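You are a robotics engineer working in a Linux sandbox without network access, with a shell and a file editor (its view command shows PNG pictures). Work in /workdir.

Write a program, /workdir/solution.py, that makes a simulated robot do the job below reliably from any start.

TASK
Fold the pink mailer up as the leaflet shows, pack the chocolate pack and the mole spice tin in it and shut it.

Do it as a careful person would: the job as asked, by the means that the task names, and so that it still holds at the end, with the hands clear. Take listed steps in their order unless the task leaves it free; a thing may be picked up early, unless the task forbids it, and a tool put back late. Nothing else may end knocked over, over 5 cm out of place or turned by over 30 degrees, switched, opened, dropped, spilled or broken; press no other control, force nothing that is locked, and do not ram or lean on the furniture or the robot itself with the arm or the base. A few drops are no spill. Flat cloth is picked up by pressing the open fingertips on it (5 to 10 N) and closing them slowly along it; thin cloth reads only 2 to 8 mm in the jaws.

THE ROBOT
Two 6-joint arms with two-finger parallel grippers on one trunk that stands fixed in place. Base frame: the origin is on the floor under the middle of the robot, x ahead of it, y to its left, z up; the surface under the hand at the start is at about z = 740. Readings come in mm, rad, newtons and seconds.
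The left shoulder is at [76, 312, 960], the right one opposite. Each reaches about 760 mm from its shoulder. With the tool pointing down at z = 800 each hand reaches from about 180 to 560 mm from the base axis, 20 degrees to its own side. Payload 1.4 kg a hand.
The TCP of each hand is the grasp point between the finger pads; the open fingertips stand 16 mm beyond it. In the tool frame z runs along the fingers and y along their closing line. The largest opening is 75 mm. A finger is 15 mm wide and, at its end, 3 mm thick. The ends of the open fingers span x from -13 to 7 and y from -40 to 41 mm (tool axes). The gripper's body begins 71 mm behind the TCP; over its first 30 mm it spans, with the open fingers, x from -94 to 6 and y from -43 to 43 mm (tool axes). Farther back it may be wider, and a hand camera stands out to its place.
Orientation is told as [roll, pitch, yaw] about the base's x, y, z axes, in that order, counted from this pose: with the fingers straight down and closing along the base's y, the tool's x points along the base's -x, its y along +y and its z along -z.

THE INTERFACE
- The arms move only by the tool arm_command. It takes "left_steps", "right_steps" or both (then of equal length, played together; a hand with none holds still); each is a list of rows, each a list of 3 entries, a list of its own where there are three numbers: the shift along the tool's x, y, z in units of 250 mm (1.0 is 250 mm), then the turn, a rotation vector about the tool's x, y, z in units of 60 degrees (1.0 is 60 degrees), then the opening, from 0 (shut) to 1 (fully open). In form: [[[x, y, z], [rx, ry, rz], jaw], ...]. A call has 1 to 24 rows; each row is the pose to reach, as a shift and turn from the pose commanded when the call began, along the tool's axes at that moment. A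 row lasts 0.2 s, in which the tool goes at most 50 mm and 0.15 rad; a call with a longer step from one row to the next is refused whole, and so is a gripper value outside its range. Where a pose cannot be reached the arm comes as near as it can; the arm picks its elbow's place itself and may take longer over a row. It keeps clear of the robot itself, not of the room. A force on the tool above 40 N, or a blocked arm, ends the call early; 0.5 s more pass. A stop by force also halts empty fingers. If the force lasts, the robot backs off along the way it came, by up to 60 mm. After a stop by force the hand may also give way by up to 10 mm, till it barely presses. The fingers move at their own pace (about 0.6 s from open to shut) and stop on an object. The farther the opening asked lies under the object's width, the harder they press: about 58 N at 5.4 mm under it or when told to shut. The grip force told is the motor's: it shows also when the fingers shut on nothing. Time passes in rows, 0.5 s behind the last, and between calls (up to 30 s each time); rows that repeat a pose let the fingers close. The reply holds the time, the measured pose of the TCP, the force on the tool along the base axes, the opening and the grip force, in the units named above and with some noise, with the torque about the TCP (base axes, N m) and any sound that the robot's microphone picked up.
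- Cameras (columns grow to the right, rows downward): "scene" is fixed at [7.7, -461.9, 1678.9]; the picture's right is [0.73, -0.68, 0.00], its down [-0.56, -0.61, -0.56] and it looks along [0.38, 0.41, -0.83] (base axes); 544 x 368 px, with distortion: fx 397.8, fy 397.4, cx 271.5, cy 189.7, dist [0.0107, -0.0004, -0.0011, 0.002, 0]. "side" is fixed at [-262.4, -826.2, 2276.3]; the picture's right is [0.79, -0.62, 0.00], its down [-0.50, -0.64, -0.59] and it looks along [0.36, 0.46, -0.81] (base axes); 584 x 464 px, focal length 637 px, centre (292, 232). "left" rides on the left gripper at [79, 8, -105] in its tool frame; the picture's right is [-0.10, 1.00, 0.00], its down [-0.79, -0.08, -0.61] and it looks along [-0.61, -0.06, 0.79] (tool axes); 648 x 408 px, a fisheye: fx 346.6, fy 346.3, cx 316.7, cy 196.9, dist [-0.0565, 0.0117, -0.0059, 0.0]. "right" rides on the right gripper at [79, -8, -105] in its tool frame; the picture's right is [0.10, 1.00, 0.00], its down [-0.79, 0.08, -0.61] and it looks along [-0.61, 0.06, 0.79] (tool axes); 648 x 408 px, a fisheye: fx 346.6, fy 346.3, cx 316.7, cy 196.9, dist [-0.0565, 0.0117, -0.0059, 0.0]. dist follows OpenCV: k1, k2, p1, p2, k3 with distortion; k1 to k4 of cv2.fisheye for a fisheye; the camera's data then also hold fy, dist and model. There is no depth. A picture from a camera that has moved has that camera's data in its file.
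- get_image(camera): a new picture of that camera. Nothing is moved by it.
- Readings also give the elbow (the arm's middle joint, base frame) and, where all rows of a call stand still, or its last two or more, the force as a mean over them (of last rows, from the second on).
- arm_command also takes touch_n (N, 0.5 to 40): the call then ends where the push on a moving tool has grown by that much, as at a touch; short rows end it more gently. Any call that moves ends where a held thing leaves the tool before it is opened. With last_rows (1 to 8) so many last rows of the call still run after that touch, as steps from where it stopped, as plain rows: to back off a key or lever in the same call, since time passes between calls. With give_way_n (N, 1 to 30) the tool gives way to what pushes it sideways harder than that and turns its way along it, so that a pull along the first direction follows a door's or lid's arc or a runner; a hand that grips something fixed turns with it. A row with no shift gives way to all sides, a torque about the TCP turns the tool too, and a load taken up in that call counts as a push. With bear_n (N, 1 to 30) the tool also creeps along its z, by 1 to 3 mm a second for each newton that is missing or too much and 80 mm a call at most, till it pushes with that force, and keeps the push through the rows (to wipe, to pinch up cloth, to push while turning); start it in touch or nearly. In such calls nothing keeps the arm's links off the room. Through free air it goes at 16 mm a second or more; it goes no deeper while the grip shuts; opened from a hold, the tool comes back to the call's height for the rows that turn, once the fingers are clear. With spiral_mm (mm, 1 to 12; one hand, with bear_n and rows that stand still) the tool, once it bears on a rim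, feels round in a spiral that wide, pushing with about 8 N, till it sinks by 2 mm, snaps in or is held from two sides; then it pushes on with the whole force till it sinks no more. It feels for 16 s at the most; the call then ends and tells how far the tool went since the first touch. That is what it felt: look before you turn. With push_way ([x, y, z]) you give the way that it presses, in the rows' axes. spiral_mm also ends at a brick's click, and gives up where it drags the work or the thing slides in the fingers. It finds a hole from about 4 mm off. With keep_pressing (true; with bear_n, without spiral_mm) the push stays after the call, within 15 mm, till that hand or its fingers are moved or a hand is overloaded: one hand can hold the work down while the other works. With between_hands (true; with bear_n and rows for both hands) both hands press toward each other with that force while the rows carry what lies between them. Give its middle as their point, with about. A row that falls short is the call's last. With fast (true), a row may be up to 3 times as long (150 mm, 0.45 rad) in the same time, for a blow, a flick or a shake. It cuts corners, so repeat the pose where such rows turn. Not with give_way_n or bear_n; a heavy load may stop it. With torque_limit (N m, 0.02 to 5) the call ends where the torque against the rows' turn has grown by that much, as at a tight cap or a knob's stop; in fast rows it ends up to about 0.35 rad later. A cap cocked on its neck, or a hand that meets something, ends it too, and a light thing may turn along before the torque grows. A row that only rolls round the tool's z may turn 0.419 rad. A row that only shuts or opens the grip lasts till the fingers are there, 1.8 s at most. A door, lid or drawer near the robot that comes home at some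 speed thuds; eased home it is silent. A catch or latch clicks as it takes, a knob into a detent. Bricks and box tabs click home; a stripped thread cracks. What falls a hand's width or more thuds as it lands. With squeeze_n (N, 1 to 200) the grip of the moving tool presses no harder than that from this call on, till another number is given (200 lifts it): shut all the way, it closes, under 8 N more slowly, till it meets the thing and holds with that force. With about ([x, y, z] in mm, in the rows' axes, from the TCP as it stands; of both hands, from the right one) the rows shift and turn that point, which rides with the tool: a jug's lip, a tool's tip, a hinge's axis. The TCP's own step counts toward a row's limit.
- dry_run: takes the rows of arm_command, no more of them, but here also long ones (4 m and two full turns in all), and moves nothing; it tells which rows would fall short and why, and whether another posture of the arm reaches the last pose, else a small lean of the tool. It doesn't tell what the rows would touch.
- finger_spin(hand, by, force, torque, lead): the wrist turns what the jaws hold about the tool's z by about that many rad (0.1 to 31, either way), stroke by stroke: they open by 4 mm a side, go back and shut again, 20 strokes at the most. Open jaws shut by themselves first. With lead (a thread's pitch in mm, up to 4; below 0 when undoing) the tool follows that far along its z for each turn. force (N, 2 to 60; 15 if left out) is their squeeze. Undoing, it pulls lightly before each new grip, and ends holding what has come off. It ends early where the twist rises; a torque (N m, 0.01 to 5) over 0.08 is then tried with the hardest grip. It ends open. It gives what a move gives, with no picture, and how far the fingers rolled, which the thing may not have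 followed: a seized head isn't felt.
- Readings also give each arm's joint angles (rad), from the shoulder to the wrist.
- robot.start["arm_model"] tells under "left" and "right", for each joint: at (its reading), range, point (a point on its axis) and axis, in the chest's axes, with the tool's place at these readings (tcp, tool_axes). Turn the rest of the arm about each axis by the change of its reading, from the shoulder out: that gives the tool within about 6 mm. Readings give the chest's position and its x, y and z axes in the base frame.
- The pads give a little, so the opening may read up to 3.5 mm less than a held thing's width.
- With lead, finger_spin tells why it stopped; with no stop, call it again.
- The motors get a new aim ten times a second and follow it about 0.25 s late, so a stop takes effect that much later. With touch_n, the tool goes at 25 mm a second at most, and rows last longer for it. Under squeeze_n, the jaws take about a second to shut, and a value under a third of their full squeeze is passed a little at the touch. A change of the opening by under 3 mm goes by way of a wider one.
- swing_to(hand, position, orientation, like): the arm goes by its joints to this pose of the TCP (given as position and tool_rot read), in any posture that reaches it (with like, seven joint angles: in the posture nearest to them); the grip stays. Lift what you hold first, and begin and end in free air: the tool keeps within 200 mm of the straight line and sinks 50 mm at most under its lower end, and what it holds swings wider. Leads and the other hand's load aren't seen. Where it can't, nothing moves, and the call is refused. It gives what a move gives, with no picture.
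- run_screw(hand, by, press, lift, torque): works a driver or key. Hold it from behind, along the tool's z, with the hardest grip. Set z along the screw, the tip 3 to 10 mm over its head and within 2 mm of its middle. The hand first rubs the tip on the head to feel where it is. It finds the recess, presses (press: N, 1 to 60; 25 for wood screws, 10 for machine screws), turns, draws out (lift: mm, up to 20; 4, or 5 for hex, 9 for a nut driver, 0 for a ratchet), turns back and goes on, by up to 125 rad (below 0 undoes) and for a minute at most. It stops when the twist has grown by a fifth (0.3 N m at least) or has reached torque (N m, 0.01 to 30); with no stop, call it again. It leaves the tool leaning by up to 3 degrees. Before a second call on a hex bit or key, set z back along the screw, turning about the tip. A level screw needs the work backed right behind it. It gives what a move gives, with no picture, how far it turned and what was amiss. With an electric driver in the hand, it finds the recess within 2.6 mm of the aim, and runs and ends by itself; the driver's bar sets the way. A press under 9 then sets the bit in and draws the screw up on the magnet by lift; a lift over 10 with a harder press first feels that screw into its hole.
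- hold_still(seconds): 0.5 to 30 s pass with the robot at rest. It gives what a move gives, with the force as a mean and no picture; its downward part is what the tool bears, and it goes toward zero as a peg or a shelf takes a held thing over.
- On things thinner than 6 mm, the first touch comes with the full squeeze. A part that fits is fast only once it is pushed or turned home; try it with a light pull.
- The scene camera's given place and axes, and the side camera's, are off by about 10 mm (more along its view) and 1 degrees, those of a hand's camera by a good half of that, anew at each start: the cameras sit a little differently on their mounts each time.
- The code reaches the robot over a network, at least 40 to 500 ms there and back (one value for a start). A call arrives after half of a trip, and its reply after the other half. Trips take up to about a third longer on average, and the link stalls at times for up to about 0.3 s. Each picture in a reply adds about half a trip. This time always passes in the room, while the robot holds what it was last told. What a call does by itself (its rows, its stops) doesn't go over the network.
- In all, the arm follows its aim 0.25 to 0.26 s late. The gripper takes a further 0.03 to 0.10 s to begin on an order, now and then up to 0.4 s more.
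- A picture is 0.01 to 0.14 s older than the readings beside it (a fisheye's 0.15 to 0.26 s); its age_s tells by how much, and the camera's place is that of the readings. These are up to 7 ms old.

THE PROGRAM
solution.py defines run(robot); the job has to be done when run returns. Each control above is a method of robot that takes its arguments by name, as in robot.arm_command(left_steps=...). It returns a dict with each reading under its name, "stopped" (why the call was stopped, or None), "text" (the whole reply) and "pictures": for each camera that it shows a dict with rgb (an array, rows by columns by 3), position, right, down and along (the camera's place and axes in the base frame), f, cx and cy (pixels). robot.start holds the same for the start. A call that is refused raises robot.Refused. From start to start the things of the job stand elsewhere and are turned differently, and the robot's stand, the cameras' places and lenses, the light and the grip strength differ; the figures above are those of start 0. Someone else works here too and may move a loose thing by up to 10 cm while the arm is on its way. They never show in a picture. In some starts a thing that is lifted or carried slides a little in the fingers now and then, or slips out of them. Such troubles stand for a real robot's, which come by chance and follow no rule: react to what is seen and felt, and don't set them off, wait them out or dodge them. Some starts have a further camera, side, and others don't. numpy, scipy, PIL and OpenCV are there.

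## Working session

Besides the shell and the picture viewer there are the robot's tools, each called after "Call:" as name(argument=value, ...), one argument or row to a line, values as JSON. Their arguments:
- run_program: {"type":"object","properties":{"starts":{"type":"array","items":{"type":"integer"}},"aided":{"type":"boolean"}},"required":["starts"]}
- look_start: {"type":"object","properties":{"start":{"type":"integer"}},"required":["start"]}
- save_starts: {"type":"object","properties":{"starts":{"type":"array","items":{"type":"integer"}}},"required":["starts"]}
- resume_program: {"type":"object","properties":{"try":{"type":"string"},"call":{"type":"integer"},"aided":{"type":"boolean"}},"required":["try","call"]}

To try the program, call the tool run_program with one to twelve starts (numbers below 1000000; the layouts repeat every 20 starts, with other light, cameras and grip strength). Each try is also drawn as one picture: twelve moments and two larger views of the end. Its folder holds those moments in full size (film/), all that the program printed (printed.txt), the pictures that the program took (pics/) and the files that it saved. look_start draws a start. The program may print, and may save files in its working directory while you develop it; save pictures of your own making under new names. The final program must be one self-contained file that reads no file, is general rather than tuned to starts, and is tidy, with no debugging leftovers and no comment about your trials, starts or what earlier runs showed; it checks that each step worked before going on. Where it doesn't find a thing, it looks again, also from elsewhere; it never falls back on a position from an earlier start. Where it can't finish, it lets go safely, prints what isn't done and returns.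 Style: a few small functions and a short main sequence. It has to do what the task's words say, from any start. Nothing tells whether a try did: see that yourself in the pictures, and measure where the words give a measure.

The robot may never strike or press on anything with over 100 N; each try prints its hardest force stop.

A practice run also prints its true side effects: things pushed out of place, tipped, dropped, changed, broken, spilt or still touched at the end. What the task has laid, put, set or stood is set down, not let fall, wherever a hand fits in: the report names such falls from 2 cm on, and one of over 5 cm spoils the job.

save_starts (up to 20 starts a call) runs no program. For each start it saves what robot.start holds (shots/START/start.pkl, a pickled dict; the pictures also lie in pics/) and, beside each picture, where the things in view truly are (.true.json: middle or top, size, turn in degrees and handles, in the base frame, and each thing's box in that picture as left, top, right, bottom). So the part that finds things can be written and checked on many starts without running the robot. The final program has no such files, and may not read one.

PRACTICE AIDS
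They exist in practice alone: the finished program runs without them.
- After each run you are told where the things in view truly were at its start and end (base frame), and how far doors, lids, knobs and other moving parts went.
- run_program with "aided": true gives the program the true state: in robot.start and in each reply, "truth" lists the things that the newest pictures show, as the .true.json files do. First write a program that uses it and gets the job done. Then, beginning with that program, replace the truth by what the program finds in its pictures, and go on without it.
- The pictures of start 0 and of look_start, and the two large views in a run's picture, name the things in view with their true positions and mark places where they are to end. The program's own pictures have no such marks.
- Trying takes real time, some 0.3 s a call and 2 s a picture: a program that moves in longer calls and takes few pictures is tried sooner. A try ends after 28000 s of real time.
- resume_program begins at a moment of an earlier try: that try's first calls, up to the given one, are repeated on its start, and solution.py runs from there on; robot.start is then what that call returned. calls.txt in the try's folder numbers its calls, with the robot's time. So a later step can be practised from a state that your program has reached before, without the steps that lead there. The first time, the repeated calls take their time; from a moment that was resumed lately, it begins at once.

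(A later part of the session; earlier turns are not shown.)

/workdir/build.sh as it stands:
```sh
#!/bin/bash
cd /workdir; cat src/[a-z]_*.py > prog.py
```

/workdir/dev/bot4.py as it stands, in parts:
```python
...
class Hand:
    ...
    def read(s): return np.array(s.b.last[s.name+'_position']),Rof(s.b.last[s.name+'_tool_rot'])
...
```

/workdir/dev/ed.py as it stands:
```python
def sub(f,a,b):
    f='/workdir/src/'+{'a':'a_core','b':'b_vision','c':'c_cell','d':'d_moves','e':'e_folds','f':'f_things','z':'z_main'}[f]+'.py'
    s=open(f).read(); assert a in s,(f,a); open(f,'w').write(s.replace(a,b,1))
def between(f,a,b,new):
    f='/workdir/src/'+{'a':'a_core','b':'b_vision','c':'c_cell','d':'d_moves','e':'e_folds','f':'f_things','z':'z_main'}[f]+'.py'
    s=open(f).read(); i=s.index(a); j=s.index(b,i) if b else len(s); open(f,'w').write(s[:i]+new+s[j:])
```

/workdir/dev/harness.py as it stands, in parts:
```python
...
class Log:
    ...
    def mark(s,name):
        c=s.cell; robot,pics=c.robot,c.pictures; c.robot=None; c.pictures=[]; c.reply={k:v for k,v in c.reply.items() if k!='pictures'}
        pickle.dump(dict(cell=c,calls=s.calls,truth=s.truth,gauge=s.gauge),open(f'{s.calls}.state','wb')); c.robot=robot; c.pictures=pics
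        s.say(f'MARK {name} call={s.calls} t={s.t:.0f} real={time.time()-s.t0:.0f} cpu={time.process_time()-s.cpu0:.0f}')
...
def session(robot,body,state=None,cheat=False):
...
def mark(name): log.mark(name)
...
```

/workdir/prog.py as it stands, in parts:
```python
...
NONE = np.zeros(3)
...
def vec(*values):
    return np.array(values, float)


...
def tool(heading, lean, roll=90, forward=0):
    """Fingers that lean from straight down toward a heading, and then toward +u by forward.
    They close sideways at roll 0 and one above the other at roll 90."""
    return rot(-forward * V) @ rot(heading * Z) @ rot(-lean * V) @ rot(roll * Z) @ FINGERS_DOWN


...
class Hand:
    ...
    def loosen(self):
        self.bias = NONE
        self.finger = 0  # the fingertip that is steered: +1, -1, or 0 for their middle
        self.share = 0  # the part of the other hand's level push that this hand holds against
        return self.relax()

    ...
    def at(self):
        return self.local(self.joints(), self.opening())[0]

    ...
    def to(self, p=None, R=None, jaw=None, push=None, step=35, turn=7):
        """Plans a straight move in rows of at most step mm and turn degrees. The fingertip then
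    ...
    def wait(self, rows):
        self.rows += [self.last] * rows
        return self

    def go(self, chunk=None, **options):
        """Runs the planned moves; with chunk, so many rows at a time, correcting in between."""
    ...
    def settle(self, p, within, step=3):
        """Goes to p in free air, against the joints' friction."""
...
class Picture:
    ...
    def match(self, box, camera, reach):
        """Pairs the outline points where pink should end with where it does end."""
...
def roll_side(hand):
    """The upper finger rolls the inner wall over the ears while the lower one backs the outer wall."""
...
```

```bash
cd /workdir && awk '/MARK.*call=285/,/MARK.*call=439/' runs/081_start412/out.txt | grep -v "hold\|release\|rest:" | cut -c1-175 | head -120
```

```text
MARK roll_side call=285 t=516 real=603 cpu=20
288 roll_side>swing_back_wall: l 118.8,67.5,61.5 e 1,0,-1 r0 F -5,1,3 j0 box=0,0,-0
289 swing_back_wall>fold: l 98.8,65.8,76.2 e 2,2,1 r1 F 3,-1,-2 j0 
290 swing_back_wall>fold: l 74.2,69.7,86.6 e 3,-2,1 r1 F 7,0,-3 j0 BW=79
291 swing_back_wall>fold: l 64.8,69.5,88.6 e -4,-1,3 r1 F 7,1,-3 j0 BW=84 box=0,0,1
292 swing_back_wall>fold: l 64.5,69.0,88.8 e -4,-1,2 r1 F 8,3,-4 j0 
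 dwell 
294 swing_back_wall>fold: l 90.0,67.4,80.6 e 4,1,1 r1 F -3,1,2 j0 
295 roll_side>swing_back_wall: l 39.5,224.6,108.3 e 1,0,2 r1 F 4,2,-1 j0 box=0,1,1
296 roll_side>swing_front_wall: l -94.7,71.3,35.6 e 6,-1,3 r2 F -2,3,3 j0 
297 swing_front_wall>fold: l -70.2,71.2,48.9 e -4,-1,-1 r1 F -1,1,1 j0 
298 swing_front_wall>fold: l -56.9,71.4,53.3 e -1,-1,-1 r1 F -4,1,2 j0 FW=93
299 swing_front_wall>fold: l -57.0,70.5,51.1 e -1,0,1 r0 F -6,2,2 j0 box=1,1,1
 dwell 
301 swing_front_wall>fold: l -58.7,71.3,52.1 e -6,-1,-1 r1 F -1,0,-3 j0 FW=92
302 roll_side>swing_front_wall: l -42.4,183.9,101.5 e -8,-4,-2 r2 F 0,-1,-4 j0 FW=88
303 attempt>roll_side: l -11.2,200.1,7.0 e -4,-2,2 r2 F 3,1,-3 j0 
304 roll_side>reach: l -15.1,185.7,30.8 e -3,-1,-0 r1 F 3,1,-4 j0 LOW=13 LWT=27 LIW=3
305 roll_side>reach: l -21.4,170.2,52.1 e 0,2,0 r0 F 4,1,-4 j0 LOW=23 LWT=32 LIW=4
306 roll_side>reach: l -27.6,157.0,74.7 e 4,2,-1 r1 F 3,3,-3 j0 LOW=34 LWT=36 LIW=6
307 roll_side>reach: l -27.3,134.3,85.2 e 3,2,-0 r1 F 3,3,-2 j0 LOW=45 LWT=43 LIW=8
308 roll_side>reach: l -25.8,113.0,95.1 e 2,0,1 r0 F -1,2,-3 j0 LOW=62 LWT=38 LIW=7
309 roll_side>reach: l -23.5,92.2,95.3 e -1,0,-0 r0 F -3,1,2 j50 LOW=75 LIW=6
310 roll_side>reach: l -20.8,73.6,86.7 e -3,-1,1 r1 F -2,2,4 j55 BW=83 LFE=90 LOW=90
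311 roll_side>reach: l -20.7,64.3,78.2 e -3,-4,2 r1 F 1,3,4 j43 LWT=60 LIW=9
312 roll_side>reach: l -24.1,56.0,62.8 e 0,-2,2 r1 F 0,1,4 j48 LWT=89
313 roll_side>reach: l -21.3,58.9,49.5 e -1,-3,2 r0 F -1,1,1 j39 BW=84 LWT=91 LIW=34
314 roll_side>reach: l -18.7,60.8,42.4 e -1,-1,-2 r1 F -3,1,3 j34 LBE=92 LWT=92 LIW=45
315 roll_side>reach: l -15.9,65.0,31.7 e -2,-1,-1 r1 F -2,3,3 j28 LFE=89 LBE=91 LIW=60
316 roll_side>reach: l -16.6,65.9,27.2 e -1,-1,-0 r1 F -2,2,1 j26 g2 LBE=89 LOW=89 LIW=64 box=1,2,1
317 lock_side>settle: l -14.8,80.8,24.8 e 0,-1,-1 r1 F -4,4,3 j23 LBE=90 LWT=93 LIW=70
318 roll_side>lock_side: l -14.6,87.0,29.2 e 0,-1,3 r0 F 1,0,-4 j9.0 g12 LFE=90 LOW=90 LWT=69 LIW=111
  EXTRA ['stopped in row 9 (left hand): the force on the tool passed its limit at 40 N (the readings are from after the stop); the commanded pose is now the measured one']
319 roll_side>lock_side: l -14.2,88.5,26.8 e -1,-2,-13 r1 F 0,-1,8 j8.7 g39 lid=-1 LWT=72 LIW=108 box=2,2,1
320 lock_side>settle: l -20.2,83.9,22.5 e 5,-4,2 r1 F -3,3,1 j23 LWT=69 LIW=109
321 lock_side>settle: l -16.8,80.3,22.0 e 6,-4,2 r2 F -4,4,2 j23 b 4,-4,0 
322 lock_side>settle: l -16.6,80.5,22.5 e 6,-4,4 r2 F -3,2,-0 j23 b 4,-4,2 
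323 roll_side>lock_side: l -17.3,86.3,27.2 e 6,-4,7 r2 F 4,-2,-9 j8.7 g37 b 4,-4,2 BW=83 LWT=68 LIW=112
324 roll_side>lock_side: l -22.6,90.0,16.4 e 12,-8,-0 r3 F -7,3,35 j8.7 g37 b 4,-4,2 LWT=69 LIW=111 box=2,2,-0
325 lock_side>settle: l -19.5,83.4,22.0 e 5,-3,2 r1 F -1,2,0 j23 LIW=109
326 lock_side>settle: l -16.0,80.7,23.9 e 5,-4,2 r1 F -3,4,1 j23 b 4,-3,2 
327 roll_side>lock_side: l -15.5,86.2,26.1 e 4,-4,8 r1 F 7,-3,-12 j8.4 g35 b 4,-3,2 LWT=68 LIW=112 box=2,1,1
328 roll_side>lock_side: l -19.8,88.6,15.9 e 9,-6,0 r2 F -5,3,31 j8.4 g36 b 4,-3,2 LWT=69 LIW=111
329 roll_side>lock_side: l -37.1,86.9,85.8 e 5,-4,4 r2 F 0,-1,-3 j30 b 4,-3,2 LIW=109
  SEE q=0.77 cpu=1.1 at 420.4,-0.5,0.5 err 1.5,0.1,-0.2 FW=87 BW=82 lid=2(+3) LFE=88 LBE=92(+5) LLW=12 LOW=52 LWT=53(+3) LIW=63(-2) RFE=93(+2) RBE=92 RIW=2(+3)
MARK roll_side call=335 t=596 real=694 cpu=22
338 roll_side>swing_back_wall: l 111.2,67.9,70.6 e 0,0,-2 r0 F -6,2,2 j0 box=-1,1,0
339 swing_back_wall>fold: l 91.0,67.5,81.6 e 1,1,1 r1 F 4,1,-2 j0 
340 swing_back_wall>fold: l 68.5,68.2,88.9 e 0,0,1 r0 F 5,0,-2 j0 
341 swing_back_wall>fold: l 64.8,67.6,89.6 e -4,0,2 r2 F 5,-1,-2 j0 BW=84
342 swing_back_wall>fold: l 64.1,68.2,89.3 e -4,0,2 r2 F 0,-1,-2 j0 box=0,1,0
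 dwell 
344 swing_back_wall>fold: l 92.3,66.5,82.1 e 1,2,-1 r1 F -6,0,2 j0 
345 roll_side>swing_back_wall: l 40.8,224.0,107.4 e -1,1,3 r1 F 3,3,-1 j0 
346 roll_side>swing_front_wall: l -92.8,70.9,36.4 e 4,-1,2 r1 F -2,2,2 j0 
347 swing_front_wall>fold: l -71.2,71.4,49.0 e -3,-1,-1 r1 F -2,0,-1 j0 box=0,2,0
348 swing_front_wall>fold: l -58.0,70.0,53.2 e 0,0,-1 r1 F -6,1,2 j0 FW=93
349 swing_front_wall>fold: l -58.1,70.3,52.3 e 0,0,0 r0 F -1,0,2 j0 
 dwell 
351 swing_front_wall>fold: l -61.3,71.4,52.0 e -3,-1,-1 r1 F 3,1,0 j0 FW=90
352 roll_side>swing_front_wall: l -45.2,180.4,100.0 e -5,0,0 r1 F -1,-1,-3 j0 FW=88
353 attempt>roll_side: l -10.4,133.9,7.9 e -5,1,-3 r2 F 2,1,-1 j75 LBE=88 LOW=51 LWT=53 LIW=66
354 roll_side>reach: l -20.5,128.0,13.6 e -1,4,-5 r2 F 1,0,0 j75 LBE=89 LIW=65
355 roll_side>reach: l -25.5,121.8,26.3 e 1,5,-5 r2 F 2,0,-2 j75 
356 roll_side>reach: l -26.4,112.2,35.9 e 2,2,0 r1 F -1,2,0 j75 LOW=65 LWT=51 LIW=64
357 roll_side>reach: l -27.0,96.5,40.7 e 3,1,3 r1 F 0,2,-1 j75 LFE=89 LOW=85
358 roll_side>reach: l -26.4,92.9,42.6 e 2,-2,3 r1 F -2,2,-1 j75 LOW=90
359 roll_side>reach: l -34.9,59.8,73.5 e -3,-8,7 r2 F 0,1,-3 j59 LFE=88 LBE=90 LOW=78 box=1,2,0
360 roll_side>reach: l -23.4,60.6,59.7 e 0,-7,5 r2 F -1,1,3 j51 LBE=92 LOW=79 LWT=48 LIW=71
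361 roll_side>reach: l -19.6,60.7,48.6 e -3,-5,3 r1 F 0,2,-2 j40 BW=85 lid=-2 LFE=89 LBE=90 LOW=85 LWT=55 LIW=79
362 roll_side>reach: l -18.2,61.0,40.8 e -2,-2,-0 r1 F 0,1,2 j37 g2 LBE=89 LOW=86 LWT=62 LIW=80
363 roll_side>reach: l -16.2,64.6,32.4 e -2,-1,-2 r1 F -2,4,1 j28 LBE=90 LOW=89 LWT=70 LIW=84
364 roll_side>reach: l -16.4,68.1,26.2 e -1,-3,1 r1 F -3,3,1 j24 LFE=90 LOW=90 LWT=72 LIW=90
365 lock_side>settle: l -15.2,80.8,24.7 e 0,-1,-1 r0 F -3,3,2 j28 g3 LFE=89 LBE=89 LOW=88 LIW=88
366 roll_side>lock_side: l -15.7,87.6,30.0 e 1,-2,2 r0 F 5,-3,-2 j9.1 g18 BW=84 LFE=90 LBE=90 LOW=90 LWT=68 LIW=112
  EXTRA ['stopped in row 9 (left hand): the force on the tool passed its limit at 43 N (the readings are from after the stop); the commanded pose is now the measured one']
367 roll_side>lock_side: l -15.2,89.5,27.8 e 0,-4,-14 r1 F 3,-1,8 j8.7 g41 LWT=71 LIW=109 box=2,3,0
368 lock_side>settle: l -19.6,83.0,21.9 e 5,-3,2 r1 F -3,3,1 j22 LWT=69
369 lock_side>settle: l -16.8,81.4,23.3 e 6,-4,3 r1 F -3,2,-1 j22 b 4,-3,2 
370 roll_side>lock_side: l -17.2,86.9,26.9 e 6,-4,7 r1 F 5,-1,-10 j8.9 g38 b 4,-3,2 LWT=68 LIW=112
371 roll_side>lock_side: l -22.8,90.8,15.7 e 12,-8,0 r3 F -5,4,33 j8.9 g38 b 4,-3,2 LWT=69 LIW=111
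372 lock_side>settle: l -20.5,82.7,21.2 e 5,-3,3 r1 F -3,3,1 j23 LIW=109
373 lock_side>settle: l -17.8,81.2,23.6 e 7,-4,3 r1 F -4,3,0 j23 b 4,-3,3 
374 lock_side>settle: l -16.9,82.2,23.4 e 9,-5,3 r2 F -4,4,1 j23 b 7,-3,3 
375 lock_side>settle: l -16.9,81.1,22.9 e 9,-6,4 r2 F -4,4,2 j23 b 7,-5,3 
376 roll_side>lock_side: l -16.7,86.6,25.3 e 8,-6,9 r2 F 4,1,-13 j8.6 g36 b 7,-5,3 FW=87 LWT=67 LIW=113
377 roll_side>lock_side: l -20.5,88.9,15.2 e 12,-8,2 r3 F -7,4,32 j8.7 g37 b 7,-5,3 LWT=68 LIW=112 box=2,2,0
378 roll_side>lock_side: l -34.6,83.2,86.6 e 5,-2,4 r1 F -1,0,-2 j30 b 7,-5,3 LFE=88 LBE=87 LOW=52 LWT=51 LIW=65 box=2,3,0
  SEE q=0.77 cpu=1.0 at 422.5,0.1,0.9 err 1.6,-0.1,0.2 FW=87 BW=83 LFE=89 LBE=89(+3) LLW=12 LOW=52 LWT=55(+4) LIW=61(-4) RFE=94(+2) RBE=91(-2) RIW=2(+3)
MARK drag call=384 t=673 real=770 cpu=23
385 attempt>drag: l 5.4,-9.0,3.4 e 2,0,0 r0 F -1,1,10 j0 | r -10.6,124.7,3.5 e 3,-3,1 r1 F -3,1,8 j0 LBE=86 LOW=46 LIW=67 box=-2,0,-0
386 attempt>drag: l -0.6,-11.6,4.1 e -3,3,-0 r2 F 6,1,3 j0 b 0,0,0 | r -15.5,122.2,3.1 e -5,0,1 r1 F 5,2,11 j0 b 0,0,-0 LOW=45 box=-3,0,-0
387 attempt>drag: l -4.2,-10.1,3.9 e -3,4,-0 r2 F 5,-1,4 j0 b -4,3,0 | r -18.9,121.3,3.1 e -7,0,1 r2 F 6,2,8 j0 b -6,0,-0 BW=83 box=-6,1,-0
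388 attempt>drag: l 6.5,-9.4,86.8 e 0,-1,3 r0 F 0,0,-3 j0 | r -5.9,122.6,88.5 e -1,-1,1 r1 F 3,-1,-2 j0 box=5,1,1
  SEE q=0.78 cpu=0.5 at 418.3,1.2,0.9 err 1.4,-0.2,0.2 FW=87 BW=82 LFE=91(+3) LBE=88(+2) LLW=11 LOW=45 LWT=57(+5) LIW=62(-5) RFE=94(+3) RBE=91
MARK roll_side call=391 t=687 real=783 cpu=24
394 roll_side>swing_back_wall: l 111.0,68.7,70.6 e 1,-1,-2 r0 F -1,1,2 j0 
395 swing_back_wall>fold: l 90.8,68.8,81.3 e 1,-1,1 r1 F 6,0,-2 j0 
396 swing_back_wall>fold: l 66.7,66.9,89.0 e 2,1,1 r0 F -2,-1,-1 j0 
397 swing_back_wall>fold: l 65.3,67.8,90.2 e -5,0,1 r2 F 3,-1,-3 j0 BW=84 box=0,1,-0
398 swing_back_wall>fold: l 64.8,68.5,89.8 e -4,0,1 r2 F 0,-2,-1 j0 box=0,1,1
 dwell 
400 swing_back_wall>fold: l 90.7,66.5,83.1 e 3,1,-2 r1 F -7,0,2 j0 
401 roll_side>swing_back_wall: l 38.4,223.0,109.4 e 2,2,1 r1 F 5,3,-3 j0 
402 roll_side>swing_front_wall: l -92.4,70.3,36.6 e 3,0,2 r1 F -3,2,3 j0 box=0,2,1
403 swing_front_wall>fold: l -69.9,71.0,50.7 e -4,-1,-2 r1 F -3,1,2 j0 
404 swing_front_wall>fold: l -58.2,71.0,52.6 e 0,-1,-0 r1 F -3,1,0 j0 FW=93
405 swing_front_wall>fold: l -59.0,69.6,51.7 e 1,0,1 r0 F -3,1,2 j0 
 dwell 
407 swing_front_wall>fold: l -61.5,72.2,51.9 e -3,-2,-1 r1 F 2,-1,-1 j0 FW=90
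408 roll_side>swing_front_wall: l -46.0,182.0,100.7 e -4,-2,-1 r2 F 1,-1,-3 j0 FW=88
409 attempt>roll_side: l -10.1,134.9,7.7 e -5,0,-3 r2 F 0,1,3 j75 LBE=90 LOW=48 LWT=53
410 roll_side>reach: l -20.7,127.8,15.6 e -1,5,-7 r2 F 3,0,-3 j75 
411 roll_side>reach: l -25.5,121.9,25.0 e 2,4,-3 r2 F 3,0,-3 j75 
412 roll_side>reach: l -26.1,112.3,35.6 e 2,2,0 r1 F 1,2,-3 j75 LOW=64 LWT=51 LIW=65
413 roll_side>reach: l -26.1,99.2,40.7 e 2,-2,3 r1 F 2,0,-2 j75 LFE=89 LOW=82 LIW=64
414 roll_side>reach: l -26.4,93.4,42.7 e 2,-2,3 r1 F 1,2,-1 j75 LOW=89 box=1,2,1
415 roll_side>reach: l -35.1,57.8,73.0 e -3,-6,8 r2 F -1,0,-2 j59 LFE=88 LOW=81
416 roll_side>reach: l -24.2,60.9,58.2 e 0,-7,7 r2 F -3,2,2 j48 LWT=53 LIW=67
417 roll_side>reach: l -20.5,60.3,48.9 e -2,-4,3 r1 F 0,2,-2 j41 LFE=89 LBE=88 LOW=85 LWT=57 LIW=76
```

```bash
cd /workdir && cat > dev/locks.py <<'EOF'
import re,glob,sys
for run in sys.argv[1:]:
  for f in sorted(glob.glob(f'/workdir/runs/{run}*/out.txt')):
    st={}; L=open(f).read().split('\n'); phase=0; ex=''
    for l in L:
        if 'EXTRA' in l: ex+=('C' if 'click' in l else '')+('S' if 'limit' in l else '')+('L' if 'left the tool' in l else ''); continue
        if not re.match(r'\d+ ',l): continue
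        st.update(re.findall(r' ([A-Za-z]+)=(\S+)',l))
        m=re.match(r'(\d+) (\S+): (\w) (\S+) e (\S+) r\d+ F (\S+) j(\S+)( g\d+)?',l)
        if m and 'lock_side' in m[2]:
            s=m[3].upper(); a=f"{st.get(s+'OW')}/{st.get(s+'WT')}/{st.get(s+'IW')}"
            if 'settle' in m[2]: pre=f'{m[4]} {a}'; phase=1
            elif phase==1: sq=f'{m[4]} F{m[6]} j{m[7]}{m[8] or ""} {a}{ex}'; phase=2
            elif phase==2: print(f.split('/')[-2][9:],m[1],s,f"F{st['FW']}B{st['BW']}",pre,'|',sq,'|',m[4],'F'+m[6].split(',')[2],a,ex); phase=0
        ex=''
EOF
python3 dev/locks.py 081 076
```

```text
206 357 L F88B85 -15.2,81.2,24.3 90/88/74 | -15.0,87.7,27.4 F2,3,-7 j9.1 g15 90/70/110 | -16.5,89.4,15.4 F28 90/81/99 C
206 423 R F88B85 -15.6,80.0,25.0 90/90/72 | -15.4,86.8,29.4 F1,0,-6 j8.8 g35 90/70/111 | -14.3,88.8,26.3 F10 90/81/100 CS
210 304 L F87B85 -15.1,80.0,26.0 90/85/79 | -15.2,86.4,29.5 F3,0,-9 j9.0 g18 90/69/111 | -19.1,90.9,19.4 F36 90/74/106 
210 307 L F87B85 -14.9,80.3,25.2 90/76/103 | -14.9,87.1,27.9 F0,1,-5 j8.8 g31 90/79/101 | -18.9,90.3,18.5 F34 90/80/100 C
210 359 R F86B85 -14.6,80.1,25.2 89/96/66 | -14.2,86.6,29.7 F5,-2,-5 j9.0 g19 90/70/110 | -15.6,89.7,15.7 F28 90/94/86 C
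213 315 L F87B85 -16.8,81.0,24.5 89/96/66 | -16.0,86.2,29.0 F0,0,-6 j13 g10 90/70/105 | -18.9,90.8,17.8 F34 90/94/87 C
213 367 R F87B85 -15.2,78.6,25.3 90/96/66 | -14.9,84.0,29.8 F6,-3,-7 j13 g11 90/71/103 | -17.2,88.2,17.4 F30 90/92/88 C
215 352 L F88B85 -13.9,79.7,26.0 90/96/65 | -13.9,85.4,30.0 F0,1,-6 j10.9 g7 90/69/108 | -16.7,90.3,17.4 F34 90/94/87 C
215 404 R F88B85 -16.1,78.3,25.0 89/95/67 | -15.3,83.2,29.0 F3,-2,-4 j12 g12 90/70/104 | -19.7,89.3,17.2 F34 90/80/100 C
401 341 L F87B85 -15.0,80.5,26.0 90/97/63 | -14.7,84.8,29.9 F0,1,-4 j14 g14 90/73/98 | -16.9,90.3,17.0 F28 90/94/87 C
401 393 R F87B85 -14.1,79.8,25.6 90/96/65 | -14.2,86.2,30.8 F5,0,-6 j9.0 g34 90/71/109 | -13.4,88.7,27.8 F10 90/82/99 CS
409 324 L F87B84 -16.4,80.6,25.0 89/95/67 | -16.6,86.5,29.8 F5,-2,-7 j8.7 g10 90/70/110 | -16.3,88.3,27.7 F9 90/72/108 S
409 328 L F87B84 -15.2,80.5,22.2 90/76/104 | -15.4,86.4,25.1 F2,-1,-5 j8.6 g36 90/78/103 | -20.5,89.2,15.0 F36 90/78/102 
409 332 L F87B84 -16.0,80.1,25.9 90/79/100 | -16.5,86.2,28.2 F6,-4,-4 j8.8 g35 90/80/100C | -21.7,89.1,18.1 F34 90/80/100 
409 385 R F87B84 -14.9,80.2,25.2 90/90/73 | -14.7,86.6,29.3 F4,-3,-6 j9.4 g14 90/70/110 | -19.9,90.6,18.1 F37 90/70/110 
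409 388 R F87B84 -14.7,80.6,25.1 90/75/104 | -14.9,87.6,27.1 F5,-2,-5 j8.9 g34 90/77/103 | -19.6,90.6,16.1 F33 90/78/103 
409 391 R F87B84 -14.4,80.4,24.8 90/78/101 | -14.3,87.8,27.2 F5,-2,-5 j8.8 g36 90/80/101C | -19.5,90.4,16.4 F33 90/80/101 
411 336 L F87B85 -15.5,81.0,25.4 90/95/66 | -15.5,86.1,29.6 F5,-2,-7 j13 g10 90/70/104 | -15.2,89.3,26.7 F8 90/81/100 CS
411 389 R F87B85 -15.2,80.7,25.6 90/94/67 | -14.8,85.7,29.6 F2,-2,-5 j14 g11 90/72/100 | -17.7,91.2,18.8 F37 90/82/98 C
412 319 L F88B84 -14.8,80.8,24.8 89/93/70 | -14.6,87.0,29.2 F1,0,-4 j9.0 g12 90/69/111 | -14.2,88.5,26.8 F8 90/72/108 S
412 324 L F88B83 -16.6,80.5,22.5 90/69/109 | -17.3,86.3,27.2 F4,-2,-9 j8.7 g37 90/68/112 | -22.6,90.0,16.4 F35 90/69/111 
412 328 L F88B83 -16.0,80.7,23.9 90/69/109 | -15.5,86.2,26.1 F7,-3,-12 j8.4 g35 90/68/112 | -19.8,88.6,15.9 F31 90/69/111 
412 367 L F88B84 -15.2,80.8,24.7 88/72/88 | -15.7,87.6,30.0 F5,-3,-2 j9.1 g18 90/68/112 | -15.2,89.5,27.8 F8 90/71/109 S
412 371 L F88B84 -16.8,81.4,23.3 90/69/109 | -17.2,86.9,26.9 F5,-1,-10 j8.9 g38 90/68/112 | -22.8,90.8,15.7 F33 90/69/111 
412 377 L F87B84 -16.9,81.1,22.9 90/69/109 | -16.7,86.6,25.3 F4,1,-13 j8.6 g36 90/67/113 | -20.5,88.9,15.2 F32 90/68/112 
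412 424 L F88B84 -15.3,80.0,24.8 90/70/94 | -16.4,86.6,29.0 F6,-2,-6 j8.9 g35 90/69/111 | -16.1,87.9,25.7 F7 90/80/100 CS
412 477 R F88B84 -15.6,79.7,24.6 89/94/69 | -15.3,86.4,29.6 F2,1,-5 j9.1 g38 90/69/111 | -19.8,90.4,17.7 F37 90/73/107 
412 481 R F88B84 -16.2,81.0,22.7 90/75/104 | -16.1,86.6,26.8 F5,-3,-2 j8.8 g40 90/78/102 | -21.1,91.0,14.9 F37 90/79/101 
412 484 R F88B84 -15.2,80.8,24.2 90/80/100 | -14.6,87.5,27.6 F3,-3,-6 j9.1 g37 90/80/100 | -18.7,89.9,16.8 F34 90/80/100 
414 334 L F87B85 -15.3,80.7,25.9 90/94/67 | -14.9,87.1,29.4 F-1,0,-3 j9.6 g17 90/69/110 | -14.1,88.8,15.0 F23 90/87/94 C
414 379 R F87B85 -15.5,79.6,24.7 90/95/66 | -15.2,85.9,28.9 F6,-2,-5 j8.8 g21 90/70/110 | -16.5,88.9,14.5 F27 90/91/90 C
416 363 L F87B85 -16.6,79.9,25.4 90/97/64 | -15.9,85.3,29.6 F0,-2,-2 j15 g12 90/73/99 | -20.0,90.9,18.0 F34 90/88/92 C
416 426 R F87B85 -14.3,80.0,25.3 89/95/66 | -14.0,84.7,29.8 F3,-1,-4 j13 g12 90/70/104 | -18.2,90.1,19.2 F36 90/81/99 C
417 311 L F87B85 -15.3,79.5,25.7 89/86/76 | -14.8,85.5,29.4 F4,-3,-7 j8.8 g28 90/70/110 | -17.3,89.2,18.8 F33 90/87/93 C
417 362 R F87B85 -14.3,79.4,25.8 90/96/65 | -14.3,86.1,30.3 F0,2,-9 j9.0 g35 90/69/111 | -18.7,90.8,18.7 F37 90/74/106 
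417 365 R F87B85 -14.4,79.9,24.4 90/77/102 | -14.5,87.5,27.0 F6,-4,-6 j8.9 g32 90/79/102 | -19.1,90.1,16.3 F32 90/80/101 C
418 337 L F88B84 -15.3,79.8,25.0 90/93/69 | -15.7,86.2,29.9 F6,-3,-6 j8.8 g34 90/73/107 | -18.9,90.8,18.1 F35 90/87/94 C
418 407 R F87B85 -14.5,80.8,23.9 90/83/80 | -14.4,87.6,28.4 F6,-4,-6 j8.7 g38 90/69/111 | -18.5,91.8,17.0 F35 90/73/107 
418 410 R F87B85 -12.8,81.0,24.6 90/76/103 | -13.6,87.2,27.8 F5,-3,-2 j8.7 g34 90/79/102 | -17.6,91.7,16.5 F33 90/80/100 C
```

```bash
cd /workdir && cat > solution.py <<'EOF'
import sys; sys.path.insert(0,'/workdir/dev')
from harness import *
import prog as P, harness as H
def lock_side(hand):
    mark('lock')
    hand.loosen().to(jaw=max(23, hand.last.jaw)).to((-15, 80, 24), tool(-90, 0, forward=26), 23, NONE, step=9)
    hand.settle(vec(-15, 80, 24), (2.5, 2, 2))
    for v, z, jaw in ((83, 26.5, 17), (85, 29, 12), (86, 31, 8.2), (86, 32, 8.2)):
        hand.to((-15, v, z), jaw=jaw)
    hand.go()
    hand.to((-15, 86, 28), push=-10 * Z).go()
    hand.to((-15, 86, 21), step=3).go()
    hand.to((-15, 86, 14), step=3).go()
    hand.to(hand.at(), push=NONE)
    hand.to(jaw=30).wait(1).to((-36, 86, 88)).go()
P.lock_side=lock_side
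def body(c): P.roll_side(c.left)
def run(robot): session(robot,body,'081_start412/285')
EOF
```

```text
(no output)
```

Call:
resume_program(
  try="081_start412",
  call=285,
  aided=true,
)

```text
start 412: the program ran to its end; ended at 579 s after 39 calls; force stops 0; side effects: none; picture: runs/082_start412/film.png
truly, at the start (base frame, mm): pink mailer middle [298.0, 223.0, 741.0], turned -63.0 degrees; chocolate pack middle [495.0, 452.0, 750.0], turned 172.0 degrees; pink mailer inside top [302.0, 225.0, 743.0], turned -63.0 degrees; mole spice tin middle [416.0, -69.0, 750.0], turned 97.0 degrees; pink mailer left inner wall middle [214.0, 392.0, 741.0], turned to -0.0 degrees (shut 90.0, open 0.0); pink mailer left back ear middle [323.0, 356.0, 741.0], turned to 0.0 degrees (shut 90.0, open 0.0); pink mailer left wall top middle [229.0, 362.0, 741.0], turned to -0.0 degrees (shut 90.0, open 0.0); pink mailer left outer wall middle [245.0, 331.0, 741.0], turned to -0.0 degrees (shut 90.0, open 0.0); pink mailer right front ear middle [273.0, 91.0, 741.0], turned to -0.0 degrees (shut 90.0, open 0.0); pink mailer left lid wing middle [401.0, 386.0, 741.0], turned to 0.0 degrees (shut 90.0, open 0.0); pink mailer right wall top middle [368.0, 85.0, 741.0], turned to -0.0 degrees (shut 90.0, open 0.0); pink mailer right inner wall middle [383.0, 55.0, 741.0], turned to -0.0 degrees (shut 90.0, open 0.0); pink mailer right outer wall middle [352.0, 116.0, 741.0], turned to -0.0 degrees (shut 90.0, open 0.0); pink mailer left front ear middle [177.0, 283.0, 741.0], turned to -0.0 degrees (shut 90.0, open 0.0); pink mailer back wall middle [373.0, 261.0, 741.0], turned to -0.0 degrees (shut 90.0, open 0.0); pink mailer front wall middle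 [224.0, 186.0, 741.0], turned to 0.0 degrees (shut 90.0, open 0.0)
truly, at the end (base frame, mm): pink mailer middle [429.0, 7.0, 741.0], turned -88.0 degrees; chocolate pack middle [495.0, 452.0, 750.0], turned 172.0 degrees; pink mailer inside top [433.0, 7.0, 743.0], turned -88.0 degrees; mole spice tin middle [560.0, -244.0, 750.0], turned 64.0 degrees; pink mailer left wall top middle [426.0, 92.0, 805.0], turned to 79.7 degrees (shut 90.0, open 0.0); pink mailer lid middle [493.0, 9.0, 854.0], turned to -0.5 degrees (shut 90.0, open 0.0); pink mailer left front ear middle [396.0, 91.0, 772.0], turned to 89.4 degrees (shut 90.0, open 0.0); pink mailer left inner wall middle [426.0, 88.0, 775.0], turned to 99.5 degrees (shut 90.0, open 0.0); pink mailer left outer wall middle [426.0, 96.0, 773.0], turned to 89.6 degrees (shut 90.0, open 0.0); pink mailer front wall middle [376.0, 5.0, 773.0], turned to 87.7 degrees (shut 90.0, open 0.0); pink mailer back wall middle [484.0, 9.0, 773.0], turned to 84.0 degrees (shut 90.0, open 0.0); pink mailer left back ear middle [458.0, 93.0, 774.0], turned to 89.5 degrees (shut 90.0, open 0.0); pink mailer left lid wing middle [485.0, 109.0, 854.0], turned to 11.0 degrees (shut 90.0, open 0.0); pink mailer right back ear middle [464.0, -76.0, 774.0], turned to 92.8 degrees (shut 90.0, open 0.0); pink mailer right front ear middle [402.0, -78.0, 772.0], turned to 91.9 degrees (shut 90.0, open 0.0); pink mailer right lid wing middle [496.0, -91.0, 854.0], turned to 0.0 degrees (shut 90.0, open 0.0)
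truly, parts that move: pink mailer left inner wall turns from 90 (shut) to 0 (open) degrees: -0 at the start, -0.1 to 110.7 on the way, 99.5 at the end; pink mailer left back ear turns from 90 (shut) to 0 (open) degrees: 0 at the start, -24 to 162.3 on the way, 89.5 at the end; pink mailer left wall top turns from 90 (shut) to 0 (open) degrees: -0 at the start, -0 to 92.5 on the way, 79.7 at the end; pink mailer left outer wall turns from 90 (shut) to 0 (open) degrees: -0 at the start, -1.3 to 90.4 on the way, 89.6 at the end; pink mailer right front ear turns from 90 (shut) to 0 (open) degrees: -0 at the start, -33 to 162.8 on the way, 91.9 at the end; pink mailer left lid wing turns from 90 (shut) to 0 (open) degrees: 0 at the start, -9.6 to 17.1 on the way, 11 at the end; pink mailer right wall top turns from 90 (shut) to 0 (open) degrees: -0 at the start, -0 to 0.5 on the way, 0.3 at the end; pink mailer right inner wall turns from 90 (shut) to 0 (open) degrees: -0 at the start, -0 to -0 on the way, -0 at the end
```

```bash
cd /workdir && d=$(ls -d runs/*/ | tail -1); echo $d; awk '/MARK lock/,0' $d/out.txt | cut -c1-170
```

```text
runs/082_start412/
MARK lock call=316 t=566 real=59 cpu=0
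  EXTRA ['stopped in row 4 (left hand): the held thing left the tool; the commanded pose is now the measured one']
318 roll_side>settle: l -13.7,79.8,25.1 e -1,0,-1 r0 F 1,0,2 j23 LFE=90 LBE=90 LOW=90 LIW=70 box=2,1,1
319 roll_side: l -13.5,85.6,27.6 e -1,0,4 r1 F 6,-4,-10 j9.2 g10 LWT=69 LIW=111
320 roll_side: l -14.8,86.1,25.1 e 0,0,3 r1 F -2,2,7 j9.2 g11 
  EXTRA ['heard: click']
321 roll_side: l -14.9,86.4,22.1 e 0,0,-1 r0 F -1,2,14 j9.3 g12 LWT=80 LIW=100
322 roll_side: l -13.5,87.0,14.9 e -1,-1,-1 r1 F -1,1,16 j9.3 g12 
323 roll_side: l -36.6,85.6,85.9 e 1,0,2 r0 F 1,-2,-2 j30 LFE=89
324 roll_side>release: r 3.5,-6.1,82.4 e 4,-3,8 r1 F 1,-1,-2 j0 box=1,0,1
FIN t=579 real=74 cpu=0 clock=07:05:34
```

```bash
cd /workdir && cat > /tmp/e3.py <<'EOF'
import sys; sys.path.insert(0,'/workdir/dev')
from ed import *
between('e','def lock_side(hand):','\n\ndef seat_side','''def lock_side(hand):
    """The fingers close lightly round both walls and slide down till the tab clicks into its slot."""
    clicks = hand.cell.clicks
    for shut in (8.2, 7.5, 8.2):
        hand.loosen().to(jaw=max(23, hand.last.jaw)).to((-15, 80, 24), tool(-90, 0, forward=26), 23, NONE, step=9)
        hand.settle(vec(-15, 80, 24), (2.5, 2, 2))
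        for v, z, jaw in ((83, 26.5, 17), (85, 29, 12), (86, 31, shut), (86, 32, shut)):
            hand.to((-15, v, z), jaw=jaw)
        hand.go()
        hand.to((-15, 86, 28), push=-10 * Z).to((-15, 86, 14), step=3).go()
        hand.to(hand.at(), push=NONE)
        if hand.cell.clicks > clicks:
            break
    hand.to(jaw=30).wait(1).to((-36, 86, 88)).go()
''')
EOF
python3 /tmp/e3.py; ./build.sh
cat > dev/scoops.py <<'EOF'
import re,glob,sys
for run in sys.argv[1:]:
  for f in sorted(glob.glob(f'/workdir/runs/{run}*/out.txt')):
    L=open(f).read().split('\n'); st={}; o=None
    for l in L:
        if l.startswith('MARK start_side'): o=[]
        if re.match(r'\d+ ',l):
            st.update(re.findall(r' ([A-Za-z]+)=(\S+)',l))
            m=re.match(r'(\d+) (\S+): (\w) (\S+) e (\S+) r\d+ F (\S+) j(\S+)',l)
            if o is not None and m and 'scoop' in m[2] and 'settle' not in m[2]: o.append(f"{m[4].split(',',1)[1]} F{m[6].split(',',1)[1]} box={st['box']}"); s=m[3].upper(); n=m[1]
        if 'SEE' in l:
            if o: print(f.split('/')[-2][9:],n,s,'err',err,'|',' | '.join(o[:3]),'=>',st.get(s+'OW',0),st.get(s+'WT',0))
            o=None; err=(re.findall(r'err (\S+)',l)+[''])[0]
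EOF
python3 dev/scoops.py 081
```

```text
206 310 L err -0.1,-0.8,0.1 | 226.3,1.5 F4,8 box=1,3,-0 | 219.4,2.3 F10,5 box=2,3,-0 | 148.1,99.5 F2,-2 box=2,3,-0 => 7 22
206 379 R err 0.3,0.2,0.5 | 224.9,-0.5 F2,6 box=2,-1,-0 | 220.3,1.7 F15,8 box=2,-1,-0 | 143.3,102.7 F1,-2 box=2,-1,-0 => 0 17
206 399 R err 1.1,-1.2,-0.6 | 224.5,1.2 F3,7 box=1,0,-0 | 214.0,2.4 F5,2 box=1,0,-0 | 145.8,99.5 F3,-2 box=1,0,-0 => 11 20
210 265 L err 0.8,0.7,0.5 | 226.2,1.3 F2,7 box=0,0,-1 | 218.4,2.5 F7,2 box=0,0,-1 | 149.0,101.1 F3,-1 box=0,1,-1 => 8 18
210 335 R err 1.9,0.6,0.3 | 225.7,1.3 F3,7 box=0,-2,-0 | 219.8,1.7 F11,7 box=0,-2,-0 | 149.1,99.6 F3,-1 box=0,-2,-0 => 8 20
213 269 L err 0.3,0.0,-0.2 | 225.4,1.7 F2,9 box=1,1,0 | 218.8,2.6 F11,5 box=1,1,0 | 148.1,100.0 F2,-1 box=1,1,0 => 7 20
213 336 R err 1.2,1.0,0.1 | 224.6,1.7 F2,9 box=1,-3,-0 | 221.5,1.8 F15,8 box=1,-3,-0 | 148.5,99.9 F2,-0 box=1,-3,-0 => 8 22
215 313 L err 0.4,-0.2,-0.6 | 225.6,1.9 F1,6 box=0,0,1 | 218.9,2.4 F8,2 box=0,0,1 | 149.5,100.2 F3,-1 box=1,0,1 => 8 19
215 380 R err 1.6,-0.6,-0.8 | 226.1,1.2 F3,8 box=-1,0,-0 | 219.2,2.4 F5,5 box=-1,0,-0 | 148.6,99.4 F3,-1 box=-1,0,-0 => 7 21
401 302 L err 0.9,1.2,-0.0 | 224.9,1.8 F3,8 box=0,0,0 | 218.6,2.1 F8,3 box=0,0,0 | 148.1,100.9 F2,-0 box=1,1,0 => 8 19
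401 369 R err 0.6,-0.0,-0.2 | 225.2,2.2 F3,8 box=0,-2,0 | 219.8,1.9 F12,4 box=0,-2,0 | 149.2,100.8 F3,-1 box=0,-2,0 => 8 20
409 285 L err 0.6,0.1,0.1 | 226.4,2.0 F4,8 box=-1,1,-0 | 219.0,2.2 F9,3 box=-1,1,-0 | 149.2,100.0 F3,-1 box=0,1,-0 => 8 18
409 361 R err 1.3,-0.9,-0.4 | 225.9,1.2 F4,9 box=0,0,0 | 219.1,2.4 F10,2 box=0,0,0 | 149.6,99.8 F2,-1 box=0,0,0 => 7 20
411 297 L err 2.0,0.2,0.0 | 225.8,1.9 F3,8 box=0,1,-0 | 220.0,2.0 F12,5 box=0,1,-0 | 148.6,101.3 F2,-1 box=0,2,-0 => 9 19
411 365 R err 2.0,0.1,0.3 | 225.2,2.8 F3,7 box=-1,-1,-0 | 219.2,2.3 F11,5 box=-1,-1,-0 | 149.3,99.9 F3,-0 box=0,-1,-0 => 8 20
412 273 L err 0.9,0.3,0.1 | 225.6,1.4 F1,7 box=-1,1,-0 | 218.8,2.1 F11,6 box=-1,1,-0 | 148.7,98.8 F2,-1 box=-1,1,-0 => 7 21
412 446 R err 1.2,0.6,-0.2 | 225.7,1.9 F3,8 box=1,-3,0 | 220.9,2.3 F12,7 box=1,-3,0 | 148.2,100.9 F2,-0 box=1,-4,0 => 7 21
414 288 L err -0.2,0.4,0.3 | 224.6,1.6 F2,7 box=1,1,-0 | 218.8,1.9 F12,4 box=1,1,-0 | 146.8,102.3 F3,-1 box=1,2,-0 => 9 20
414 355 R err 0.3,1.0,0.3 | 224.5,1.2 F3,9 box=1,-2,-0 | 220.6,2.3 F13,6 box=1,-2,-0 | 147.9,100.8 F2,-1 box=1,-2,-0 => 4 18
416 292 L err 1.0,-0.3,0.0 | 225.9,1.8 F3,6 box=1,2,-0 | 219.5,2.2 F10,4 box=1,2,-0 | 148.1,102.7 F1,-2 box=1,2,-0 => 1 10
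416 305 L err 0.4,-0.5,-0.0 | 225.0,1.5 F1,6 box=1,2,0 | 215.2,2.2 F7,4 box=2,3,0 | 147.8,100.4 F2,-2 box=2,3,0 => 17 13
416 324 L err 1.4,-0.0,-0.3 | 226.1,1.5 F2,6 box=0,1,0 | 216.7,2.7 F3,-2 box=0,1,0 | 148.5,100.5 F2,-2 box=1,2,0 => 18 13
416 390 R err 1.3,-0.2,0.0 | 224.9,1.9 F3,9 box=1,-1,-0 | 219.5,1.8 F12,5 box=1,-1,-0 | 146.3,101.6 F1,0 box=1,-1,-0 => 0 12
416 402 R err 0.6,-1.4,-0.4 | 225.2,1.3 F1,7 box=-1,0,0 | 215.8,2.3 F5,2 box=-1,0,0 | 149.1,100.5 F3,-2 box=-1,0,0 => 15 15
417 272 L err 1.0,-0.3,-0.3 | 226.0,1.5 F2,7 box=-1,0,0 | 219.0,2.5 F11,4 box=-1,0,0 | 148.9,100.2 F3,-1 box=0,1,0 => 7 20
417 338 R err 1.9,-0.3,-0.5 | 225.1,0.8 F0,5 box=-1,-1,1 | 219.2,1.9 F11,4 box=-1,-1,1 | 148.1,99.6 F2,-1 box=-1,-1,1 => 7 21
418 298 L err 1.1,-0.1,0.7 | 225.0,1.2 F3,7 box=0,1,-1 | 218.8,2.0 F10,4 box=0,1,-1 | 149.6,99.7 F4,-1 box=0,1,-1 => 7 20
418 364 R err 0.7,1.2,0.3 | 225.0,2.5 F6,12 box=1,-3,-0 | 221.2,2.4 F14,8 box=1,-3,-0 | 147.8,101.5 F2,-1 box=1,-3,-0 => 0 16
418 376 R err 0.6,0.1,0.3 | 225.5,1.8 F5,8 box=1,-2,-0 | 216.1,2.6 F6,4 box=1,-2,-0 | 147.5,101.2 F2,0 box=2,-3,-0 => 14 19
```

```bash
cd /workdir && grep -B8 -A7 "SETBACK" runs/081_start206/out.txt runs/081_start215/out.txt -h | cut -c1-230
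```

```text
 dwell 
  FIND spice tin 549,-252,48 true 556,-246,750,91,0
69 look>rest: l -45.2,33.6,130.3 e 1,-1,-0 r0 F 0,0,0 j0 | r -58.2,251.0,127.6 e 0,-4,2 r0 F 4,-1,-1 j0 
  SEE q=0.82 cpu=0.4 at 291.7,165.3,10.7 err -0.4,0.6,-0.2 
MARK drag call=71 t=145 real=156 cpu=6
72 attempt>drag: l -8.9,124.2,4.6 e 1,-2,-0 r0 F -2,1,7 j0 | r -8.9,124.6,2.8 e 1,-3,2 r1 F -3,3,8 j0 box=0,-1,0
  EXTRA ['stopped in row 24 (left hand): the force on the tool passed its limit at 40 N (the readings are from after the stop); the commanded pose is now the measured one']
73 attempt>drag: l 12.3,-22.5,6.0 e 19,-28,-2 r6 F -2,2,2 j0 b 0,0,-0 | r -8.4,279.1,3.1 e -5,11,1 r1 F -3,0,1 j0 b 0,0,-0 LWT=1 box=17,-141,-3
SETBACK stopped in row 24 (left hand): the force on the tool passed its limit at 40 N (the readings are from after the stop); the commanded pose is now the measured one ['<lambda>', 'drag', 'play']
74 attempt>back_off: l 28.8,28.6,126.3 e 0,-3,4 r1 F 0,-1,-3 j0 
75 attempt>back_off: r -20.9,332.1,127.9 e 0,1,2 r1 F 0,0,-2 j0 
76 look>rest: l -44.5,32.1,127.5 e -1,0,3 r1 F 2,-1,1 j0 | r -59.9,249.1,129.0 e 1,-2,1 r1 F 1,-1,1 j0 
  SEE q=0.78 cpu=0.6 at 333.9,32.1,7.8 err -0.7,2.1,-0.1 FW=-2(-2)
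MARK drag call=80 t=171 real=185 cpu=7
81 attempt>drag: l -8.2,122.7,4.7 e 0,-1,-0 r1 F 0,2,14 j0 | r -9.5,125.2,2.5 e 2,-3,2 r1 F 0,0,3 j0 box=0,-2,0
82 attempt>drag: l 14.9,83.7,6.6 e -5,6,-1 r2 F -2,3,1 j0 b 0,0,1 | r -20.7,153.0,1.9 e -2,0,1 r1 F 3,-3,3 j0 b 0,0,-1 box=-9,-22,0
--
205 start_front_wall>fold: l -72.2,68.5,47.0 e -6,0,-3 r2 F -8,8,-3 j65 b 0,-2,0 FW=82 LFE=18
206 start_front_wall>fold: l -67.5,66.5,53.4 e 0,2,-4 r2 F -8,10,-1 j56 b 0,-2,0 FW=88 LFE=16
207 start_front_wall>fold: l -63.8,64.0,59.6 e 8,4,-8 r4 F -17,14,8 j46 g2 b 0,-2,0 FW=92 LFE=12
208 start_front_wall>fold: l -61.4,63.0,59.8 e 6,5,-8 r4 F -20,21,16 j45 b 0,-2,0 FW=93 box=1,1,-0
 dwell box=1,0,-0
210 start_front_wall>fold: l -86.6,61.6,54.3 e -7,6,-27 r8 F -8,18,21 j44 b 0,-2,0 FW=72
  EXTRA ['stopped in row 2 (right hand): the force on the tool passed its limit at 40 N (the readings are from after the stop); the commanded pose is now the measured one']
211 attempt>start_front_wall: l -96.3,61.1,71.0 e 29,99,4 r35 F 0,1,3 j15 FW=52 BW=83 LFE=9 box=3,2,-1
SETBACK stopped in row 2 (right hand): the force on the tool passed its limit at 40 N (the readings are from after the stop); the commanded pose is now the measured one ['<lambda>', 'start_front_wall', 'go', 'play']
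212 attempt>back_off: l -136.2,144.4,126.3 e 2,3,4 r1 F 1,0,-3 j25 
213 attempt>back_off: r -25.6,45.7,126.0 e 1,-2,4 r1 F 0,-1,-3 j0 box=3,1,-1
214 look>rest: l -71.0,139.8,131.1 e 1,0,-1 r1 F -4,1,-0 j0 | r -71.4,141.6,128.0 e 1,-2,2 r1 F 4,-1,-1 j0 
  SEE q=0.86 cpu=1.0 at 430.7,0.2,-2.5 err -0.4,-0.5,0.2 FW=51 BW=83 lid=3(+2) LFE=9 LBE=-9 LLW=11 RBE=-11 RLW=3(+3)
MARK fold the front wall up call=218 t=482 real=518 cpu=16
219 fold_front_wall>hold: r 17.1,-10.0,1.5 e 2,0,2 r1 F -6,6,18 j0 BW=79 lid=0 box=0,1,-0
220 fold_front_wall>hold: r 16.3,-9.2,0.5 e 3,-1,4 r1 F -3,4,23 j0 b 0,0,1 
--
261 fold_ears>fold_ear: l -0.4,190.7,53.4 e 0,-1,2 r0 F 4,1,-1 j0 
262 fold_ears>release: r 7.1,-8.9,88.2 e 0,0,2 r0 F 1,-1,-4 j0 
263 look>rest: l -70.1,142.6,126.3 e 0,-3,4 r0 F -1,0,-1 j0 | r -71.6,142.7,131.2 e 2,-3,-1 r0 F 0,-1,0 j0 
  SEE q=0.88 cpu=0.8 at 414.9,4.1,-0.0 err 0.9,0.1,0.4 FW=81 BW=69 LFE=90(+2) LBE=92 LLW=10 RFE=-16 RBE=-9
MARK fold the right ears in call=265 t=472 real=585 cpu=19
266 fold_ears>hold: l 4.6,-7.0,1.8 e 2,-2,2 r0 F -1,1,9 j0 box=-1,0,-0
  EXTRA ['stopped in row 3 (left hand): the force on the tool passed its limit at 40 N (the readings are from after the stop); the commanded pose is now the measured one']
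267 fold_ears>hold: l 6.7,-10.2,3.8 e 0,1,-2 r2 F -2,1,3 j0 b 0,0,-1 box=1,-2,-0
SETBACK stopped in row 3 (left hand): the force on the tool passed its limit at 40 N (the readings are from after the stop); the commanded pose is now the measured one ['<lambda>', 'fold_ears', 'hold', 'go', 'play']
268 attempt>back_off: r -71.7,162.5,164.5 e -2,-1,2 r0 F 2,-2,-1 j0 
269 attempt>back_off: l -50.1,42.1,126.0 e 0,-1,4 r1 F 0,-1,-2 j0 box=0,-1,-0
270 look>rest: l -70.4,139.9,130.0 e 0,0,-0 r2 F -4,1,0 j0 | r -67.9,141.0,129.4 e -2,-1,1 r0 F 0,1,2 j0 
  SEE q=0.87 cpu=0.7 at 415.9,3.9,-0.0 err 0.8,0.9,0.4 FW=81 BW=69 LFE=90(+2) LBE=91(-2) LLW=10 RFE=-16 RBE=-9
MARK fold the right ears in call=274 t=486 real=599 cpu=19
275 fold_ears>hold: l 4.5,-9.1,1.1 e 3,0,2 r1 F -4,3,17 j0 box=0,-2,-0
276 fold_ears>hold: l 3.6,-7.5,-0.2 e 3,-2,4 r1 F -3,3,19 j0 b 0,0,1 
```

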